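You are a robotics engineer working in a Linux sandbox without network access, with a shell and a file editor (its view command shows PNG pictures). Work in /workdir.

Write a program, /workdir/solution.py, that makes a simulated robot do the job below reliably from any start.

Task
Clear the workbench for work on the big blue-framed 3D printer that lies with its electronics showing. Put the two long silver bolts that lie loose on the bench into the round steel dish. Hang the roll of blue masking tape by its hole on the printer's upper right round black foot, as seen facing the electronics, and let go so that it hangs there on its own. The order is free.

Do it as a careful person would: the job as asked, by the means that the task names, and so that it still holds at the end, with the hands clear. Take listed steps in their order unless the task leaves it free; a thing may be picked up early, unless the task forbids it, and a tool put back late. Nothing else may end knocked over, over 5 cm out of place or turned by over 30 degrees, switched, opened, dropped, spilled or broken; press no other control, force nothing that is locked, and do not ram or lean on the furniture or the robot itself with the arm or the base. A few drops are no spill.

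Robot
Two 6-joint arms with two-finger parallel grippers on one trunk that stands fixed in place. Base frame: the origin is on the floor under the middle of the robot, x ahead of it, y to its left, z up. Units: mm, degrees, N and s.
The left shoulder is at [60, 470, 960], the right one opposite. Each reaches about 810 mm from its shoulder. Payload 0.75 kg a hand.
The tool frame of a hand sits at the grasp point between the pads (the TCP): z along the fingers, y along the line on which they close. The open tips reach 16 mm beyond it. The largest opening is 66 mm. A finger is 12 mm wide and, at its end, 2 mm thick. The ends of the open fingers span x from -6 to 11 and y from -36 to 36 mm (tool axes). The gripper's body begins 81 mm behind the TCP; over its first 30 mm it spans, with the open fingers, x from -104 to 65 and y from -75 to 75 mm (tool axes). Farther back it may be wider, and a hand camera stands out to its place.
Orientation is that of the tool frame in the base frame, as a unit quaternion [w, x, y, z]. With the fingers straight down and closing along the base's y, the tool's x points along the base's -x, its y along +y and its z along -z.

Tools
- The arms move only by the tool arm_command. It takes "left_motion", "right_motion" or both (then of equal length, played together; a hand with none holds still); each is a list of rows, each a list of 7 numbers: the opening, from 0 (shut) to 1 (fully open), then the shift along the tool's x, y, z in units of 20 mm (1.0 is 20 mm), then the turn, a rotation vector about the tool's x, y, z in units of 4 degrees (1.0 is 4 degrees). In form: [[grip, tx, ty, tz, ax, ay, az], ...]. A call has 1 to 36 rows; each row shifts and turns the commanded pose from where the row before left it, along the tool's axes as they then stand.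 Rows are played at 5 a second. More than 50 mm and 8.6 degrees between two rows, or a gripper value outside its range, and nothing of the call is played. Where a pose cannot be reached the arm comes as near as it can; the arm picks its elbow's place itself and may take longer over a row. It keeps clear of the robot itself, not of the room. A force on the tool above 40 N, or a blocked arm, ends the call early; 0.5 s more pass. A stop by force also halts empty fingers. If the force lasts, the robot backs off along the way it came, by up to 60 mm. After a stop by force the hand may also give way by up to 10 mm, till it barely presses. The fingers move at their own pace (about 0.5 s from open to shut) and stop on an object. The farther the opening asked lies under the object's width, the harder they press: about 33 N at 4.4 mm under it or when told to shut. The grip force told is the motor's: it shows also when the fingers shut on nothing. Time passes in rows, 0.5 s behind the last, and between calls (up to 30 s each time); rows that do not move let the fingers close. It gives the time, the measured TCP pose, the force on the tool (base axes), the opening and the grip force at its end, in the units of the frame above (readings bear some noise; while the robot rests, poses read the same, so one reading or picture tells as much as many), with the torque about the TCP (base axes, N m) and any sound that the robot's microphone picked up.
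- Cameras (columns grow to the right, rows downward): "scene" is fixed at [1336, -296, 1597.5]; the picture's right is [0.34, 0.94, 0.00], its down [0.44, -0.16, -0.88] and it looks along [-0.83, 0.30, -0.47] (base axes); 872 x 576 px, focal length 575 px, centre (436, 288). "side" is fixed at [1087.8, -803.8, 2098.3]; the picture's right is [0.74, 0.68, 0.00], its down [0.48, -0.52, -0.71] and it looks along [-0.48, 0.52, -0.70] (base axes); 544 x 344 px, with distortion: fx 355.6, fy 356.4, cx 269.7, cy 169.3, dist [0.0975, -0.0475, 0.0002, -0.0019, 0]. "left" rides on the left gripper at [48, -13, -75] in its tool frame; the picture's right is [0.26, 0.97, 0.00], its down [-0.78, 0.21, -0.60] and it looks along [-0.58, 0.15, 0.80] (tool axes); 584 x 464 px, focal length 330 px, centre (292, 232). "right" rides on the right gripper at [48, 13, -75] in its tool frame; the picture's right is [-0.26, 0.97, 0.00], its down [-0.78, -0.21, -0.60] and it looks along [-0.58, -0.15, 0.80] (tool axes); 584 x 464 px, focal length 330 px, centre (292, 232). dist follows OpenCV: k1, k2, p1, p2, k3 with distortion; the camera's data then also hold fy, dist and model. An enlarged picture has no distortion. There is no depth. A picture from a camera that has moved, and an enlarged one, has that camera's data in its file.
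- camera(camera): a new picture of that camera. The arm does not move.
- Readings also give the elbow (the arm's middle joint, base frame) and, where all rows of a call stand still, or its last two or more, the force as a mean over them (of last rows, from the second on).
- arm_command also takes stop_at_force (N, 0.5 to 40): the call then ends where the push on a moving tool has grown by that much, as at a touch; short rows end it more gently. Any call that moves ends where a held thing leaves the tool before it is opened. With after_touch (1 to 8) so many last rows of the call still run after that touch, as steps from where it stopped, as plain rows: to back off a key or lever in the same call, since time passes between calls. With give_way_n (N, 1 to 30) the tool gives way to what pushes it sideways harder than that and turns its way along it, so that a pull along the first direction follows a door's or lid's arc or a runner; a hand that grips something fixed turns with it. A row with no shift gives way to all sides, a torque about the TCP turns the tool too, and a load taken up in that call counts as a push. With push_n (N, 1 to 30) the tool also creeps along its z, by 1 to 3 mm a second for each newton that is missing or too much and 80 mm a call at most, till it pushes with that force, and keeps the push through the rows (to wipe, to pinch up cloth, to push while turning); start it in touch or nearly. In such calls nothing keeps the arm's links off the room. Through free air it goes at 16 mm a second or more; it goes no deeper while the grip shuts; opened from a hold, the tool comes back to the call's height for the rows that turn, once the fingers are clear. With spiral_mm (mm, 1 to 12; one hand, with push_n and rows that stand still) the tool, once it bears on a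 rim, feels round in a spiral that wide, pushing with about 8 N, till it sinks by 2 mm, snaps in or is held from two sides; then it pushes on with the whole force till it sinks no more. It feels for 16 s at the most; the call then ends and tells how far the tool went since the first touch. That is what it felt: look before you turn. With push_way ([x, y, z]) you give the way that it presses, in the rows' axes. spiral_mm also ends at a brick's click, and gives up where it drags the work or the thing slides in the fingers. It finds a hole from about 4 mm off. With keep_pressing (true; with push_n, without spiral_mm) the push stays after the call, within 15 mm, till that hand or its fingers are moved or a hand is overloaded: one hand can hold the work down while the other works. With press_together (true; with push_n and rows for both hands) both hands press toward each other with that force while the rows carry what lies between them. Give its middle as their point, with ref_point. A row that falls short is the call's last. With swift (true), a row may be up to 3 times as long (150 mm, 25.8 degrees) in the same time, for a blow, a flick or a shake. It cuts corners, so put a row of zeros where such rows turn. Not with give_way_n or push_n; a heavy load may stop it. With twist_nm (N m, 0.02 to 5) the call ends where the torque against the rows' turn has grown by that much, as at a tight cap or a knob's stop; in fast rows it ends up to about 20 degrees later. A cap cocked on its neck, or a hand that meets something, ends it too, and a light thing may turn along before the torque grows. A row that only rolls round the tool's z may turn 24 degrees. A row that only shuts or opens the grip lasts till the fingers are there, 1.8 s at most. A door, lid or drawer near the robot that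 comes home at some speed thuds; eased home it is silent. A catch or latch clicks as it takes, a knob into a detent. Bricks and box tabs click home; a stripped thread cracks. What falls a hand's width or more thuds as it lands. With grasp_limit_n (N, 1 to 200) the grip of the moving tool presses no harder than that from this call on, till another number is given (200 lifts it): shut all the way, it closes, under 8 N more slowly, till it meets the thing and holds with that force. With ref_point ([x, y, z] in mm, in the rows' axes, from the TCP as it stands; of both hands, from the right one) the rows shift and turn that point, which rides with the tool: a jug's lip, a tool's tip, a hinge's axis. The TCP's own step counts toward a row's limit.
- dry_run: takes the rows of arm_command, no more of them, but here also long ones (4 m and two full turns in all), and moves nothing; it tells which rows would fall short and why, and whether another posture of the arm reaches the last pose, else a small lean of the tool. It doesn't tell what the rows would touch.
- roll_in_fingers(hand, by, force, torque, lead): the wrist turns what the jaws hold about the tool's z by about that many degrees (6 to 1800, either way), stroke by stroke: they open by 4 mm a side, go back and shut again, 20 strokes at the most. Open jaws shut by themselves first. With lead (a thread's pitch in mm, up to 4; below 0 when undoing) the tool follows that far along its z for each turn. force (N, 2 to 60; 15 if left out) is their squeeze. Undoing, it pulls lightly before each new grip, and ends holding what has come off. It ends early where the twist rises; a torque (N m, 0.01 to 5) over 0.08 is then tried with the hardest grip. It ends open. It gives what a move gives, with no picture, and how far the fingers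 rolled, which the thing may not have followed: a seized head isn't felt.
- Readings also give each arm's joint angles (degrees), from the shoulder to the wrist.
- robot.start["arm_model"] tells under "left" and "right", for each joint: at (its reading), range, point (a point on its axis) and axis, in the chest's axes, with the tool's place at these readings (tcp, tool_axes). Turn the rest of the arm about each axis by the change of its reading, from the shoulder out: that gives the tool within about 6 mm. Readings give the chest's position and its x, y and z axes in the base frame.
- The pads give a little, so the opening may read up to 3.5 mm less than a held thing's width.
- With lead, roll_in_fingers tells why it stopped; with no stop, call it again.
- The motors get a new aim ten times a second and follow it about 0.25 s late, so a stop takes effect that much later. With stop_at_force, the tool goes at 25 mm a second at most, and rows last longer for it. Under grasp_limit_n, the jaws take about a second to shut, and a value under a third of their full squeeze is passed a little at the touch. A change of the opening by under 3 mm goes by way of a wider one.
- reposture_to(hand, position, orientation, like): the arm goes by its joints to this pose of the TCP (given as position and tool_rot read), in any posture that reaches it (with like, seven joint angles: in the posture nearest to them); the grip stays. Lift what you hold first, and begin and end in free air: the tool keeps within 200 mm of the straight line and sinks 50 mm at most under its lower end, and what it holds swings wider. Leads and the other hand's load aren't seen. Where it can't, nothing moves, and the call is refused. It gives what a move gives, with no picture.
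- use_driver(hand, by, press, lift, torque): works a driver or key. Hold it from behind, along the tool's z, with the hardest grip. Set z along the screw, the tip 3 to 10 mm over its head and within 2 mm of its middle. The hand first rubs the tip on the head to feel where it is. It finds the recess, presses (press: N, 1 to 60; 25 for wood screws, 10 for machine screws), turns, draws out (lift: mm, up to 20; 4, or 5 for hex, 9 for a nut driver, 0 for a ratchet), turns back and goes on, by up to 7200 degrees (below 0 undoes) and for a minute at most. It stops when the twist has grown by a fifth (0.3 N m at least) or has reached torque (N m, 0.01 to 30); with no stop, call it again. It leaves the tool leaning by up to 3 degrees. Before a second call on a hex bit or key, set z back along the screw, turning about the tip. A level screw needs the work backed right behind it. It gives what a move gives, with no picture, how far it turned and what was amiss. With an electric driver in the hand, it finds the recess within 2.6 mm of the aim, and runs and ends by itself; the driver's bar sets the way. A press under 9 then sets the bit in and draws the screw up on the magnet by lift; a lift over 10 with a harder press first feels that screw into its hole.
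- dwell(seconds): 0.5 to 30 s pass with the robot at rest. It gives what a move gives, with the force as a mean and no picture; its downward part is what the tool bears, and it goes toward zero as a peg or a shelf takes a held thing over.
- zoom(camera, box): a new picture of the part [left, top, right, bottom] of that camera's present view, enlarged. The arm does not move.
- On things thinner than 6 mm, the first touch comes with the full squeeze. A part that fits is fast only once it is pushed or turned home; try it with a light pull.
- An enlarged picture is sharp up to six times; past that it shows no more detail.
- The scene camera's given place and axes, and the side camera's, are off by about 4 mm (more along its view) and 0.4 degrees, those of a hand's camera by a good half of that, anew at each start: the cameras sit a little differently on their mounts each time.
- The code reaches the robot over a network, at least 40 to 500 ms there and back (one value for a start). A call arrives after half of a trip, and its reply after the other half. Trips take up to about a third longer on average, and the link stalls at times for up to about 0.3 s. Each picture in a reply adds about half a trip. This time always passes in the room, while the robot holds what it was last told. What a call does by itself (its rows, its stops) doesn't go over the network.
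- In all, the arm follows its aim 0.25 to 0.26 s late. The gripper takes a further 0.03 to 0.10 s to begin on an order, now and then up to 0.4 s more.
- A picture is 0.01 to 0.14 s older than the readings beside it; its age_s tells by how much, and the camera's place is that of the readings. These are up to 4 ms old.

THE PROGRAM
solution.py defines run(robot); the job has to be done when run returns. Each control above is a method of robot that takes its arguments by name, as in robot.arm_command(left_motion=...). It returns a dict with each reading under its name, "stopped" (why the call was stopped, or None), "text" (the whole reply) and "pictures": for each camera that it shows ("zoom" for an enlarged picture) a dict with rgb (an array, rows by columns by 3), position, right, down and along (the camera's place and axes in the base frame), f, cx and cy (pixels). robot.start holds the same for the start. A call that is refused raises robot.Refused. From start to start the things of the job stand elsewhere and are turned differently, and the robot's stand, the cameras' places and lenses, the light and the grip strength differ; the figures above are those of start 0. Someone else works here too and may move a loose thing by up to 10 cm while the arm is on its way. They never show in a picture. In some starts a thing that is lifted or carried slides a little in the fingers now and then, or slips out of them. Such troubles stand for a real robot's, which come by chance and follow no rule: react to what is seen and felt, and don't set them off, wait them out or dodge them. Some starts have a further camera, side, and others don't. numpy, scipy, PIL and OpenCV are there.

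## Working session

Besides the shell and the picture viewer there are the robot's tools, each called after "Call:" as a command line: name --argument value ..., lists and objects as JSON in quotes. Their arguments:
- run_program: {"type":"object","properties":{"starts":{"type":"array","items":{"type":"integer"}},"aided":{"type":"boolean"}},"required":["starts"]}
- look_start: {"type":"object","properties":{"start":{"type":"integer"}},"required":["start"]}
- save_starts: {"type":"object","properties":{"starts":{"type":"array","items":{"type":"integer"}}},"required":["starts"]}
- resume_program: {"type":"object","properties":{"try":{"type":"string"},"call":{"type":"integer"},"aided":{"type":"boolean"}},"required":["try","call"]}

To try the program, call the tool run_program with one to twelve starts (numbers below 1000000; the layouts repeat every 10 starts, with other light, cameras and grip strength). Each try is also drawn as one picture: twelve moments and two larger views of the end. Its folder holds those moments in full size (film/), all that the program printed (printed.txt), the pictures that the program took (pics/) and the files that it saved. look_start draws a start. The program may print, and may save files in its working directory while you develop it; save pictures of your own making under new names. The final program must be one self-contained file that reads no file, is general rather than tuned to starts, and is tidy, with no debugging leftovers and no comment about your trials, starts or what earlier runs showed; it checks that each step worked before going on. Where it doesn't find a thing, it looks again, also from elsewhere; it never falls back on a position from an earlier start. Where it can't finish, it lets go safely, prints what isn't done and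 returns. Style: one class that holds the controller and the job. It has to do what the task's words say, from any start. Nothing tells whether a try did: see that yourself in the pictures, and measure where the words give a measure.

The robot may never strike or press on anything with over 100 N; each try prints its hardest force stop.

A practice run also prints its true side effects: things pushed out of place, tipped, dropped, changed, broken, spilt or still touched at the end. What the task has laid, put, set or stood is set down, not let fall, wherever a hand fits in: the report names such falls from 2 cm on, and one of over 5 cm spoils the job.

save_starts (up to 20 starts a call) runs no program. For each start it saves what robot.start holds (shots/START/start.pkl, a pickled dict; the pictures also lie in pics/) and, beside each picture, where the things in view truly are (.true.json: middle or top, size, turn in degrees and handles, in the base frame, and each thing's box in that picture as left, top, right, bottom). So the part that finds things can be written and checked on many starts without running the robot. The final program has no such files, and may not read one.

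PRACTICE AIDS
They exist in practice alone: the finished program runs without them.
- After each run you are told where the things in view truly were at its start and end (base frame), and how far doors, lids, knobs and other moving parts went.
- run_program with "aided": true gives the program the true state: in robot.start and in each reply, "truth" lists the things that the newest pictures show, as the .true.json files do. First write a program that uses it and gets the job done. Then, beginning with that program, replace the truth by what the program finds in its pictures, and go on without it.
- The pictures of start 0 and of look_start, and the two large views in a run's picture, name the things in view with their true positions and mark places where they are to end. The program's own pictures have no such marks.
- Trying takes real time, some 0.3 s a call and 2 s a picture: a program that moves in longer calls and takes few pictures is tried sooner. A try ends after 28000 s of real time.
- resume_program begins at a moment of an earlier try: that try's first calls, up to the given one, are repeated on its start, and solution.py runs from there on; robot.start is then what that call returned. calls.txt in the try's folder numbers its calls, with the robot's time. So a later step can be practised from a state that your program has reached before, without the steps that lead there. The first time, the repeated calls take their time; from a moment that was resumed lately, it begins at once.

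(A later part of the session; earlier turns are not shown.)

```bash
cd /workdir; sed -n 860,1170p dev/main.py; cat dev/rec.py dev/go.py; cat dev/l.sh dev/sm.py dev/t20.py
```

```text
            if self.ease(*pose) < 3:
                continue
            self.swing(pose)
            picture = self.hand_picture(self.foot, np.array([10, 55, 55]))
            found = find_foot(picture, self.foot, 45.0)
            note('  foot', found, self.ease(*pose))  #dbg
            if found:
                sights.append((found[0], unit(found[0] - picture["position"])))
                weights = [np.eye(3) - 0.99 * np.outer(sight, sight) for _, sight in sights]
                self.foot = np.linalg.solve(sum(weights), sum(w @ place for w, (place, _) in zip(weights, sights)))
                if len(sights) > 1 and max(np.linalg.norm(np.cross(self.foot - place, sight)) for place, sight in sights) < 3:
                    note('  FOOT', self.foot)  #dbg
                    return True
        return False

    def tape_grasp(self):
        """Tool axes and lean for taking the tape by its wall: upright, since it then slides least
        in the fingers, but leaning enough to reach both the tape and the foot."""
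        needed = 20 + self.hanging_pose(*self.nominal_hold(20))[1]
        ahead, best = bearing(self.tape - self.shoulder), (-np.inf, None, None)
        for lean, side in product(range(24, 45, 4), range(0, 81, 8)):
            tool = leaning(ahead + side, lean, True)
            tcp = self.tape - tool @ self.nominal_hold(lean)[0]
            ease, room = self.ease(tcp, tool), self.room(tcp + hand_points(TAPE_OPENING) @ tool.T)
            worth = min(ease, 20) + min(room, 20) - 0.3 * abs(lean - needed - 4) - 0.05 * abs(side - 24)
            if ease > 3 and room > 3 and worth > best[0]:
                best = worth, tool, lean
        note('  tape grasp', best[0], best[2], needed)  #dbg
        return best[1:]

    def pick_tape(self):
        """Takes the tape up, looking again all the way down. Tells whether the hand holds it."""
        tool, lean = self.tape_grasp()
        if tool is None:
            return False
        self.grip, self.hold = TAPE_OPENING, self.nominal_hold(lean)
        back = UP - 0.3 * heading(bearing(tool[:, 2]))
        above = lambda height: self.tape - tool @ self.hold[0] + height * back
        self.travel((above(95), tool))
        for height, spread in ((32, 110), (0, 40), (None, 20)):
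            found = find_tape(self.hand_picture(), self.tape, (spread, spread), leeway=2.0, tilt_leeway=2.0)
            note('  tape', found and (found[0], found[2]))  #dbg
            shift = np.linalg.norm(found[0] - self.tape) if found else np.inf
            self.tape = np.array([*found[0][:2], BENCH_Z + TAPE_WIDTH]) if found else None
            if shift > (25 if height else 12):
                return False
            if height is not None:
                self.bring(above(height), tool, within=5.0, pace=12.0)
        self.source, self.tape = (self.tape, self.tool, TAPE_OPENING), None
        self.set_grip(0.0)
        if not 12 < self.opening < 25:
            self.set_grip(TAPE_OPENING)
        self.glide(self.tcp + 70 * back, pace=10.0)
        return self.holds()

    def measure_hold(self):
        """Looks how the tape sits in the fingers now, since it creeps in them."""
        middle, axis = self.hold
        lean = np.degrees(np.arctan2(axis[0], -axis[2]))
        self.hold = find_held_tape(self.hand_picture(), self.tcp, self.tool, lean, (middle - TIP) @ axis) or self.hold

    def thread_tape(self):
        """Carries the held tape to the foot and seats it there. Tells whether it sits."""
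        pose = lambda gap, drop: (self.hole_at(gap, drop) - tool @ self.hold[0], tool)
        self.measure_hold()
        tool, askew = self.hanging_pose(*self.hold)
        way = self.stations(tool)
        self.way_back = way[::-1]
        self.swing(*way, (pose(50, 6)[0] - 15 * EY, tool), pace=24.0)
        for _ in range(3):
            self.measure_hold()
            tool, askew = self.hanging_pose(*self.hold)
            touch = PLATE_HALF_WIDTH * np.tan(np.radians(askew))
            note('  askew', askew, self.ease(*pose(0, 19)))  #dbg
            self.way_back = [pose(45, 8), *way[::-1]]
            self.bring(*pose(touch + 24, 9), within=5.0, pace=10.0)
            self.measure_hold()
            self.glide(*pose(touch + 7, 11), pace=6.0)
            self.measure_hold()
            self.glide(*pose(touch - 3, 17), pace=4.0, touching=True)
            self.glide(*pose(touch - 3, 22), pace=4.0, touching=True)
            self.measure_hold()
            off = self.tcp + self.tool @ self.hold[0] - self.hole_at(touch, 19)
            note('  off', off)  #dbg
            if not self.holds() or (off[0] > -5 and abs(off[1]) < 9 and off[2] < 6):
                self.way_back = way[::-1]
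                return self.holds()
            self.glide(*pose(45, 8), pace=8.0)
        return False

    def tape_hangs(self):
        """Tells whether the hand camera sees the tape hang from the foot, stepping back if it must."""
        for step in ([-50, -12, 0], [-30, -25, -10]):
            self.glide(self.tcp + step, pace=8.0)
            self.robot.dwell(seconds=2.0)
            found = find_tape(self.hand_picture(), self.hole_at(2, 19), (20, 20), -EX, 6.0, 10.0)
            note('  hung', found and (found[0] - self.hole_at(0, 19), found[1] * 57.3, found[2]))  #dbg
            if found and found[2] > 0.3 and np.linalg.norm(found[0] - self.hole_at(2, 19)) < 14:
                return True
        return False

    def hang_tape(self):
        """One go at hanging the tape. Tells whether it hangs on its own."""
        if not ((self.tape is not None or self.search_tape()) and self.pick_tape() and self.thread_tape()):
            return False
        self.set_grip(32.0)
        self.set_grip(52.0)
        return self.tape_hangs()

    # Bolts

    def inspect_dish(self):
        """Looks down into the dish for its place and for what lies in it."""
        for _ in range(3):
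            pose = None if self.dish is None else self.view_of(self.dish, 270.0)
            if pose:
                self.travel(pose)
                found = find_dish(self.hand_picture(), self.dish, (110, 110))
                note('  dish', found)  #dbg
                if found:
                    shift, self.dish = np.linalg.norm(found[0] - self.dish), found[0]
                    if shift < 25:
                        picture = self.hand_picture(self.dish - 15 * UP, np.array([62, 62, 15]))
                        self.contents = dish_contents(picture, self.dish)
                        return True
                    continue
            if not self.search_dish():
                return False
        return False

    def bolt_grasp(self, middle, way):
        """Where the fingertips take a bolt, the tool axes and the opening. The hand leans along
        the bolt, as it must to reach into the dish, and keeps clear of what lies about."""
        others = [bolt for bolt in self.bolts if np.linalg.norm(bolt[0] - middle) > 6]
        ahead, floor = bearing(self.dish - self.shoulder), self.dish + (FLOOR_HEIGHT - DISH_HEIGHT) * UP
        needed = next((lean for lean in (16, 22) if self.ease(floor - leaning(ahead, lean) @ TIP, leaning(ahead, lean)) > 30), 28)
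        best = -np.inf, None
        for azimuth, lean, tilt, slide, opening in product(bearing(way) + np.array([0, 180]), (10, 16, 22, 28, 34),
                                                           (0, -12, 12, -24, 24), (0, -9, 9), (26, 18)):
            tool = turn(tilt * way) @ leaning(azimuth, lean)
            tip = np.array([*(middle + slide * way)[:2], BENCH_Z - ((hand_points(5.0) - TIP) @ tool[2]).min()])
            points = tip + (hand_points(opening) - TIP) @ tool.T
            room = min(self.room(points), *(gap_to_rod(points, *b[:2], BOLT_LENGTH / 2).min() - 4 for b in others), 8)
            ease = min(self.ease(tip + lift * UP - tool @ TIP, tool) for lift in (0, 60))
            twist = self.joints_for(tip - tool @ TIP, tool)[0][5]
            worth = (2 * room + 0.5 * min(ease, 28) + 3 * min(ease, 8) - 0.3 * abs(lean - needed) - 0.25 * abs(tilt)
                     - 0.3 * abs(slide) + 0.25 * opening - 0.02 * abs(twist))
            if ease > 1 and worth > best[0]:
                best = worth, (tip, tool, opening)
                dbg = azimuth, lean, tilt, slide, opening, room, ease, needed  #dbg
        note('  grasp', *dbg) if best[1] else None  #dbg
        return best[1]

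    def pick_bolt(self, middle, way):
        """Takes a bolt up, looking again on the way down. Tells whether the hand holds it."""
        for _ in range(6):
            grasp = self.bolt_grasp(middle, way)
            if grasp is None:
                return False
            tip, tool, self.grip = grasp
            lined_up = (np.linalg.norm(np.cross(tip - self.tcp - self.tool @ TIP, tool[:, 2])) < 25
                        and np.linalg.norm(turn_vector(tool @ self.tool.T)) < 25)
            if lined_up:
                self.bring(tip + 22 * UP - tool @ TIP, tool, pace=15.0)
            else:
                self.travel((tip - tool @ (TIP + 90 * UP), tool))
            self.bolts = self.loose_bolts(self.hand_picture(), middle, (120, 120))
            note('  bolts', self.bolts)  #dbg
            if not self.bolts:
                return False
            found = min(self.bolts, key=lambda bolt: np.linalg.norm(bolt[0] - middle))
            steady = np.linalg.norm(found[0] - middle) < 8 and abs(found[1] @ way) > 0.96
            tip, middle, way = tip + found[0] - middle, *found[:2]
            if steady and lined_up:
                break
        else:
            return False
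        for depth in (2, 5):
            if self.lowest(self.tcp, self.tool) > BENCH_Z + 3:
                self.glide(tip - depth * UP - tool @ TIP, tool, 6.0, touching=True)
        self.set_grip(0.0)
        self.source = middle, self.tool, grasp[2]
        self.hold = self.tool.T @ (middle - self.tcp) * [1, 0, 1], self.tool.T @ UP
        if not 2 < self.opening < 10:
            self.set_grip(grasp[2])
        self.glide(self.tcp + 64 * UP, pace=12.0)
        return self.holds()

    def bolt_place(self):
        """Tool axes and the bolt's middle, from the middle of the dish's floor, for laying the
        held bolt where neither it nor the fingers touch the wall or what lies there already."""
        floor = np.array([*self.dish[:2], BENCH_Z + FLOOR_HEIGHT + BOLT_AXIS_HEIGHT])
        rim = DISH_HEIGHT - FLOOR_HEIGHT - BOLT_AXIS_HEIGHT
        rod = np.linspace(-1, 1, 16)[:, None] * BOLT_LENGTH / 2
        things = cKDTree(np.vstack([-99 * UP, *self.contents, *(middle + rod * way + 2 * side * np.cross(UP, way)
                                                                for middle, way in self.laid for side in (-1, 1))]))
        lean = np.degrees(np.arctan2(-self.hold[1][0], -self.hold[1][2]))
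        hand = hand_points(RELEASE_OPENING) - self.hold[0]
        crowding = lambda *gaps: 10 * np.exp(-np.array(gaps) / 3).sum()

        def bolt_crowding(middle, way):
            bolt, pads = middle + rod * way, middle + np.outer([-1, 1], np.cross(UP, way)) * (RELEASE_OPENING / 2 + 2)
            return crowding(FLOOR_RADIUS - 2 - np.linalg.norm(bolt, axis=1).max(), things.query(bolt)[0].min() - 5, things.query(pads)[0].min())

        best = np.inf, None
        for azimuth, side in product(range(0, 360, 10), (-1, 1)):
            way = heading(azimuth)
            middles = [side * radius * np.cross(UP, way) + slide * way for radius in range(0, 38, 3) for slide in (0, -4, 4, -8, 8)]
            middle = min(middles, key=lambda place: bolt_crowding(place, way))
            for tilt, pitch in product(range(-10, 31, 10), (0, -8, 8)):
                tool = turn(side * tilt * way) @ leaning(azimuth, lean + pitch)
                points = middle + hand @ tool.T
                wall = FLOOR_RADIUS + (DISH_RADIUS - 3 - FLOOR_RADIUS) * np.clip(points[:, 2] / rim, 0, 1)
                inside = np.maximum(wall - np.linalg.norm(points[:, :2], axis=1), points[:, 2] - rim).min()
                pose = floor + middle - tool @ self.hold[0], tool
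                ease, twist = self.ease(*pose), self.joints_for(*pose)[0][5]
                cost = (bolt_crowding(middle, way) + crowding(inside, (ease - 8) / 2) + 0.03 * abs(tilt)
                        + 0.2 * abs(pitch) + 0.01 * abs(twist))
                if ease > 3 and cost < best[0]:
                    best = cost, (tool, middle, way)
                    dbg = dict(az=azimuth, mid=middle[:2], tilt=tilt, pitch=pitch, lean=lean, ease=ease, inside=inside, bolt=things.query(middle + rod * way)[0].min() - 3, pads=things.query(points[:6])[0].min(), end=FLOOR_RADIUS - np.linalg.norm(middle + rod * way, axis=1).max())  #dbg
        note('  place', best[0], dbg)  #dbg
        return best[1]

    def lay_bolt(self):
        """Lays the held bolt on the dish's floor, once it has seen the dish still in its place."""
        for _ in range(3):
            place = self.bolt_place()
            if place is None:
                return
            tool, middle, way = place
            above = lambda height: (np.array([*self.dish[:2], BENCH_Z + FLOOR_HEIGHT + BOLT_AXIS_HEIGHT + height])
                                    + middle - tool @ self.hold[0])
            self.travel((above(46), tool), pace=28.0)
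            centre, agree = fit_dish(self.hand_picture(), self.dish)
            note('  dish', centre, agree)  #dbg
            if agree > 0.45 and np.linalg.norm((centre - self.dish)[:2]) < 8:
                break
            if not self.inspect_dish():
                return
        else:
            return
        if np.linalg.norm((above(0) - self.tcp)[:2]) > 4:
            self.glide(above(40), tool, 10.0)
        for height in (2, -2):
            if self.tcp[2] > above(6)[2]:
                self.glide(above(height), tool, 8.0, touching=True)
        if self.holds():
            self.laid.append((middle, way))
        self.set_grip(RELEASE_OPENING)
        self.glide(self.tcp + 55 * unit(UP - tool[:, 2]), pace=10.0)

    def stow_bolt(self):
        """One go at putting a loose bolt into the dish. Tells whether all of them lie there."""
        if not self.inspect_dish():
            return False
        if len(self.laid) >= BOLT_COUNT:
            return True
        bolt = self.search_bolt()
        if bolt and self.pick_bolt(*bolt):
            self.lay_bolt()
        return False

    # The job

    def attempt(self, step, tries):
        """Repeats a step till it tells that it worked; what a failed go leaves in the hand is put back."""
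        for _ in range(tries):
            try:
                if self.holds():
                    self.put_back()
                if step():
                    return True
            except (InterruptedError, self.robot.Refused) as trouble:
                print("Interrupted:", trouble)
        return False

    def prepare(self):
        """Finds the printer, the dish and the tape, and calibrates the arm."""
        if self.foot is None:
            self.search_printer()
        if self.dish is None:
            self.search_dish()
        return self.search_tape() and self.calibrate()

    def park(self):
        """Takes the open hand back to where it started."""
        self.rise(60)
        self.grip = FULL_OPENING
        self.travel(self.home)
        return True

    def work(self):
        self.attempt(self.prepare, 4)
        hung = self.foot is not None and self.attempt(self.measure_foot, 3) and self.attempt(self.hang_tape, 8)
        stowed = self.attempt(self.stow_bolt, 10)
        if not self.attempt(self.park, 3):
            self.set_grip(max(self.grip, TAPE_OPENING))
            print("Not done: the arm could not go back to its place.")
        if not hung:
            print("Not done: the tape is not seen to hang on the printer's upper right foot.")
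        if not stowed:
            print(f"Not done: only {len(self.laid)} of {BOLT_COUNT} bolts are seen in the dish.")
        if hung and stowed:
            print("Done: both bolts lie in the dish and the tape hangs on the foot.")


import pickle
np.set_printoptions(precision=1, suppress=True, linewidth=250)
LOG = open('log.txt', 'w')
TAG = ['']
def note(*a):
    print(*[round(float(x), 2) if isinstance(x, (float, np.floating)) else x for x in a], file=LOG, flush=True)
class Recorder:
    def __init__(s, robot):
        s.r = robot; s.start = robot.start; s.Refused = robot.Refused; s.n = 0; s.last = robot.start; s.job = None
    def __getattr__(s, name):
        def call(**kw):
            o = getattr(s.r, name)(**kw); s.n += 1
            if 'right_position' in o: s.last = o
            for line in o['text'].split('\n'):
                if any(k in line for k in ('sound', 'heard', 'short', 'left the', 'slip')): note('   TEXT', line)
            if name in ('camera', 'zoom'):
                import inspect
                who = [f.function for f in inspect.stack()[1:6] if f.function not in ('hand_picture', 'enlarged', 'fixed_picture', '<listcomp>', '<genexpr>')][0]
                pic = list(o['pictures'].values())[0]
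                pic = dict(pic, rgb=cv2.imencode('.png', pic['rgb'])[1])
                T = [t for t in o.get('truth', []) if t['name'] in ('40 mm M5 bolt', 'masking tape', 'bolt dish', 'rubber foot') or 'M5' in t['name'] or 'screw' in t['name']]
                pickle.dump(dict(pic=pic, cam=kw['camera'], zoom=name == 'zoom', truth=T, p=s.last['right_position'], q=s.last['right_tool_rot'], w=s.last['right_grip_width'], cal=s.job and (s.job.offsets, s.job.mount)), open(f'{s.n:03d}_{kw["camera"]}{"Z" if name == "zoom" else ""}_{who}.pkl', 'wb'))
                note(' pic', s.n, kw['camera'], name, who, *[f"{t['name'][-4:]}{[int(v) for v in t['centre']]}/{t['yaw']:.0f}/{t['tilt']}" for t in T if t['name'] in ('40 mm M5 bolt', 'masking tape', 'bolt dish')])
            return o
        return call

def run(robot):
    robot = Recorder(robot); robot.job = Job(robot); robot.job.work()
#!/bin/bash
# usage: l.sh run  [grep-v pattern]
/workdir/dev/lg.sh /workdir/runs/$1/log.txt | sed -e 's/bolt\[[^]]*\][^ ]* //g; s/dish\[[^]]*\][^ ]*//g' | cut -c1-${W:-190}
#!/usr/bin/env python3
# summary of runs: sm.py 012
import sys,glob,re
for d in sorted(glob.glob(f'/workdir/runs/{sys.argv[1]}*')):
    L=open(d+'/log.txt').read().split('\n'); out=[]; last={}
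    print('==',d.split('/')[-1])
    prev=None
    for l in L:
        t=l.strip()
        m=re.search(r'tape\[(.*?)\]/(\S+)/(\S+)',l)
        if t.startswith('pic') and m:
            if m.group(1)!=prev and (int(m.group(1).split(',')[2])<865 or 'hangs' in l): out.append('T['+m.group(1).replace(' ','')+']/'+m.group(3)); prev=m.group(1)
        n=lambda: re.sub(r'\s+',' ',re.sub(r'array|np\.float\d\d|[(),]','',re.sub(r'(\d\.\d\d)\d+',r'\1',t))).replace('[ ','[').replace(' ]',']')
        if t.startswith('held'): out.append('h'+n().split('[')[1].split()[0].split('.')[0]+('?' if float(t.split()[-1])<=0.6 else ''))
        elif t.startswith(('STOP','TEXT')): out.append(n()[:90])
        elif t.startswith(('tape grasp','askew','off','hung','FOOT','drag','nudge','seen')): out.append(n())
        elif t.startswith('grip 0'): out.append('w'+t.split()[3])
        elif t.startswith('grasp'): out.append('g('+' '.join(x.split('.')[0] for x in n().split()[2:8])+')')
        elif t.startswith('bolts []'): out.append('NOBOLT')
        elif t.startswith('search') and t.endswith('[]'): out.append('S0')
        elif t.startswith('place'): out.append('place'+t.split()[1])
        elif t.startswith('fit 7'): out.append('cal'+n().split('worst')[1])
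    print(' ',' '.join(out))
from ld import *
import sys
ims=[]
for a in sys.argv[1:]:
    if '_' in a: run=a; continue
    c,d=load(glob.glob(f'/workdir/runs/{run}/{int(a):03d}_*.pkl')[0]); im=c['rgb'].copy()
    edge=cv2.Canny((c['clear']*255).astype(np.uint8),50,100)>0; im[edge]=(255,0,255)
    cv2.putText(im,a,(5,20),0,0.7,(255,255,0),2)
    ims.append(im)
mont([i[...,::-1] for i in ims],int(os.environ.get('C',3 if len(ims)>4 else 2)),int(os.environ.get('W',440)))
```

View /workdir/start0/pics/000_scene.png

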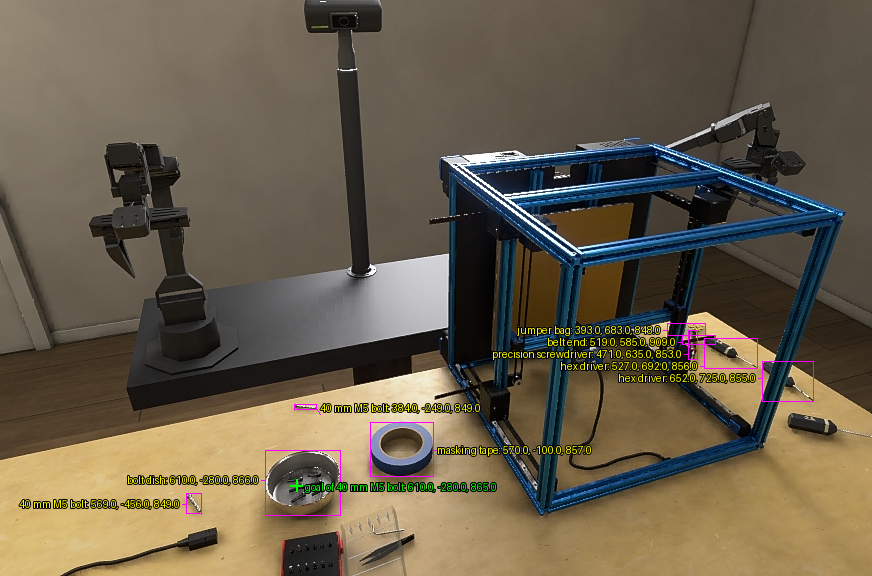

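```bash
cd /workdir; dev/sm.py 012; dev/sm.py 011; cat dev/ld.py; cat dev/t26.py; cat dev/t19.py; ls runs | tail -20; ls shots
```

```text
== 012_start10
  T[570,-100,857]/0 cal [0.5 0.3 1.1 0.7 1.3] FOOT [290.5 88.7 1282.9] tape grasp 40.0 24 20 w18.2 h25 h20 askew 0 26.16 h20 h20 h19 off [1.9 1.9 -1.5] T[287,93,1261]/95 hung [4.2 1.7 -3.1] [-57.1 0.5 -4.6] 0.40 g(22 0 0 26 8 27) g(22 0 0 26 8 28) w5.7 place9.74 g(22 -24 9 26 -68 20) STOP stopped in row 23 right hand: the force on the tool passed its limit at 40 N the read g(22 -24 9 26 -68 20) STOP stopped in row 24 right hand: the force on the tool passed its limit at 50 N the read g(22 -24 9 26 -69 19) STOP stopped in row 23 right hand: the force on the tool passed its limit at 45 N the read STOP stopped in row 3 right hand: the force on the tool passed its limit at 40 N the readi STOP stopped in row 3 right hand: the force on the tool passed its limit at 40 N the readi g(28 -24 9 26 -69 20) STOP stopped in row 24 right hand: the force on the tool passed its limit at 51 N the read S0 g(16 0 0 26 8 26) g(16 0 0 26 8 27) w5.7 place10.31
== 012_start102
  T[570,-100,857]/0 cal [0.3 0.3 0.4 0.7 1.] FOOT [278.9 90.5 1280.9] tape grasp 40.0 24 20 T[542,-39,857]/0 tape grasp 40.0 24 20 w17.7 STOP stopped in row 11 right hand: the force on the tool passed its limit at 40 N the read STOP stopped in row 5 right hand: the force on the tool passed its limit at 40 N the readi STOP stopped in row 5 right hand: the force on the tool passed its limit at 40 N the readi STOP stopped in row 5 right hand: the force on the tool passed its limit at 40 N the readi STOP stopped in row 11 right hand: the force on the tool passed its limit at 40 N the read T[562,-48,857]/0 tape grasp 37.56 28 20 w18.4 h26 h18 askew 0 26.56 h19 h18 h17 off [1.4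 -0.1 -1.] T[287,91,1261]/95 hung [3.3 -0.3 -2.8] [-57.1 0.3 -4.8] 0.43 g(16 0 0 26 8 27) g(16 0 0 26 8 27) w5.4 place9.81 g(16 0 0 26 8 34) g(16 0 0 26 8 37) w5.3 TEXT stopped in row 10 right hand: the held thing left the tool; the commanded pose is now STOP stopped in row 10 right hand: the held thing left the tool; the commanded pose is now g(16 -12 0 26 8 29) g(16 0 0 26 8 25) w5.2 place10.26 place10.41 place10.12 g(16 -12 0 26 8 30) g(16 0 0 26 8 26) w4.8 place10.74 place9.73 place10.09
== 012_start103
  T[570,-50,857]/0 cal [0.3 0.4 0.4 0.5 0.5] FOOT [290.4 136.6 1282.1] tape grasp 40.0 28 24 T[608,-11,857]/0 tape grasp 26.58 44 24 w19.6 TEXT stopped in row 11 right hand: the held thing left the tool; the commanded pose is now STOP stopped in row 11 right hand: the held thing left the tool; the commanded pose is now T[608,-16,857]/0 tape grasp 27.28 44 24 w20.6 h45 h44 askew 0 34.34 h44 h44 h43 off [1.9 -0.3 -0.6] T[287,142,1261]/95 hung [4.6 -0.1 -2.9] [-57. -0.3 -5.5] 0.65 g(22 0 0 26 8 35) g(22 0 0 26 8 36) w5.7 place8.53 place7.96 place7.96 g(22 0 0 26 8 41) g(22 0 0 26 8 42) w6.1 place11.38
== 012_start17
  T[620,0,857]/0 cal [0.3 0.4 0.1 0.4 0.1] FOOT [335.7 190.3 1281.6] tape grasp 29.11 44 46 w21.8 h36 h35 askew 8 14.87 h34 h35 h34 off [1.3 -1.7 -0.9] T[335,191,1261]/96 hung [2.8 -1.5 -3.5] [-56.5 -7.2 -6.1] 0.69 g(16 0 0 26 8 28) g(16 0 0 26 8 28) w6.2 place13.39 g(16 0 0 26 8 27) g(16 0 0 26 8 27) w6.1 place22.46
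== 012_start27
  T[620,0,857]/0 cal [0.6 0.6 0.3 0.3 0.3] FOOT [335.1 190.5 1278.5] tape grasp 31.22 44 44 w21.2 h29 h18 askew 26 15.93 h18 h17 h17 off [1.1 -3. 1.8] T[277,166,1219]/87 hung None T[248,141,1212]/87 hung None TEXT heard: thud thud thud T[313,-5,12]/180 S0 S0 S0 S0 S0 S0 S0 S0 S0 S0 S0 S0 S0 S0 S0 S0 S0 S0 S0 S0 S0 S0 S0 S0 S0 S0 S0 S0 S0 S0 S0 S0 S0 S0 S0 S0 S0 S0 S0 S0 S0 S0 S0 S0 S0 S0 S0 S0 S0 S0 S0 S0 S0 S0 S0 S0 g(16 0 0 26 8 28) g(16 0 0 26 8 28) w5.2 place14.25 g(16 0 0 26 8 28) g(16 0 0 26 8 27) w5.6 place24.19
== 012_start7
  T[620,0,857]/0 cal [0.5 0.6 0.2 0.6 0.5] FOOT [335.5 191. 1281.6] tape grasp 28.98 44 46 w21.7 h45 h44 askew 4 15.57 h43 h44 h44 off [0.4 -0.3 0.3] T[334,192,1261]/95 hung [2.8 -0.6 -2.5] [-56.8 -5.4 -5.1] 0.66 g(16 0 0 26 8 28) g(16 0 0 26 8 28) w5.4 place13.14 g(16 0 0 26 8 27) g(16 0 0 26 8 28) w6.0 place23.51
== 011_start16
  T[570,-50,857]/0 cal [0.3 0.2 0.4 0.3 0.3] FOOT [285.7 138.8 1284.] tape grasp 40.0 28 24 w19.4 h29 h28 askew 0 20.73 h27 h27 h26 off [2.6 0.4 0.4] T[287,141,1262]/95 hung [5. 0.3 -2.] [-57.1 -0. -4.6] 0.61 g(22 0 0 26 8 38) g(22 0 0 26 8 36) NOBOLT g(22 0 0 26 8 34) g(22 0 0 26 8 33) w5.4 place10.21 g(16 0 0 26 8 28) g(16 0 0 26 8 26) w6.3 place11.34
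== 011_start5
  T[620,-100,857]/0 cal [0.4 0.5 0.4 0.9 0.3] FOOT [325.5 99.5 1280.] tape grasp 37.6 32 20 w20.3 h31 h31 askew 0 32.57 h31 h29 h29 off [2.4 0.7 -1.4] T[336,93,1261]/95 hung [4.4 -0.5 -3.1] [-57. -2. -5.4] 0.67 g(34 0 0 26 8 33) g(34 0 0 26 8 33) g(16 0 0 26 8 29) g(16 0 0 26 8 27) w5.2 place10.08 g(28 0 0 26 8 27) g(28 0 0 26 8 27) STOP stopped in row 1 right hand: the force on the tool passed its limit at 40 N the readi w9.5 place9.51
== 011_start7
  T[620,0,857]/0 S0 S0 S0 cal [0.4 0.5 0.3 0.8 0.5] FOOT [337. 190.7 1281.2] tape grasp -inf None 46 tape grasp -inf None 46 tape grasp -inf None 46 tape grasp -inf None 46 tape grasp -inf None 46 tape grasp -inf None 46 tape grasp -inf None 46 tape grasp -inf None 46 g(16 0 0 26 8 28) g(16 0 0 26 8 28) NOBOLT g(34 12 0 26 8 23) g(34 12 0 26 8 24) w4.7 place14.01 g(16 0 0 26 8 28) g(16 0 0 26 8 28) w5.0 place27.94
import sys,pickle,glob,os,cv2,numpy as np
sys.path.insert(0,'/workdir/dev')
_s=open('/workdir/dev/vis.py').read()+open('/workdir/dev/ctl.py').read()+open('/workdir/dev/job.py').read() if not os.path.exists('/workdir/dev/main.py') else open('/workdir/dev/main.py').read()
def note(*a): pass
exec(_s)
from mont import mont
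np.set_printoptions(precision=1,suppress=True,linewidth=220)
class _R: start=pickle.load(open('/workdir/shots/0/start.pkl','rb'))
J=Job(_R)
def load(f):
    d=pickle.load(open(f,'rb')); c=dict(d['pic']); c['rgb']=cv2.imdecode(c['rgb'],1)
    w,x,y,z=d['q']; d['R']=Rotation.from_quat([x,y,z,w]).as_matrix(); d['p']=np.array(d['p'])
    if d['cam']=='right' and d.get('cal'):
        J.offsets,J.mount=d['cal']; J.told=d['p'],d['R']; J.opening=d['w']; J.locate(); d['p'],d['R']=J.tcp,J.tool
        return J.placed(c),d
    c['clear']=clear_of_fingers(c,d['p'],d['R'],d['w']) if d['cam']=='right' else np.ones(c['rgb'].shape[:2],np.float32)
    return c,d
def tr(d,name): return [np.array(t['centre']) for t in d['truth'] if t['name']==name]
from ld import *
import ld,time
for r in sorted(sum([glob.glob(f'/workdir/runs/{p}*') for p in sys.argv[1:]],[])):
    last=None
    for f in sorted(glob.glob(r+'/*rightZ_inspect_dish.pkl')):
        c,d=load(f); Dt=tr(d,'bolt dish')[0]; B=[(b-Dt)[:2] for b in tr(d,'40 mm M5 bolt') if np.linalg.norm(b-Dt)<50]
        if last==len(B): continue
        last=len(B)
        n=int(os.path.basename(f)[:3]); c0,_=load(glob.glob(r+f'/{n-1:03d}*')[0]); D=find_dish(c0,Dt+[0,0,21],(30,30))[0]
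        o=[]; ld.note=lambda *a:o.append(f'{a[1]:.2f}@{a[2][0]:.0f},{a[2][1]:.0f}/{a[3]:.0f}'); t=time.time(); bolts_in_dish(c,D); S=screws_in_dish(c,D)
        print(r[-11:],n,[b.astype(int).tolist() for b in B],*o,'|',len(S),S.min(0)[:2],S.max(0)[:2])
import ld
from ld import *
import time
ld.note=lambda *a: print(*[{k:np.round(v,1).tolist() for k,v in x.items()} if isinstance(x,dict) else np.round(x,1) if not isinstance(x,str) else x for x in a])
c,d=load(glob.glob('/workdir/runs/010_start11/061*.pkl')[0]); J.contents=dish_contents(c,np.array([616.3,-235.5,887])); print(len(J.contents),J.contents.min(0),J.contents.max(0))
J.offsets=np.zeros(6)
for dx,dy in ((0,0),(0,50),(50,0),(50,100)):
    o=np.array([dx,dy,0.]); J.foot=o+[288,91,1281]; J.tape=None; J.dish=o+[610,-280,887]; J.laid=[]; print('==',dx,dy)
    for k in range(2):
        m=np.array([450,-330,848.4]); tip,T,op=J.bolt_grasp(m,heading(30+70*k)); J.hold=TIP+T.T@[0,0,1.4],T.T@UP
        t=time.time(); tool,m,w=J.bolt_place(); J.laid.append((m,w)); print('   ',round(time.time()-t,1))
006_start1
007_start1
007_start2
007_start6
008_start1
008_start17
008_start2
009_start10
009_start12
009_start17
010_start11
011_start16
011_start5
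011_start7
012_start10
012_start102
012_start103
012_start17
012_start27
012_start7
0
1
10
11
12
13
14
15
16
17
18
19
2
3
4
5
6
7
8
9
```

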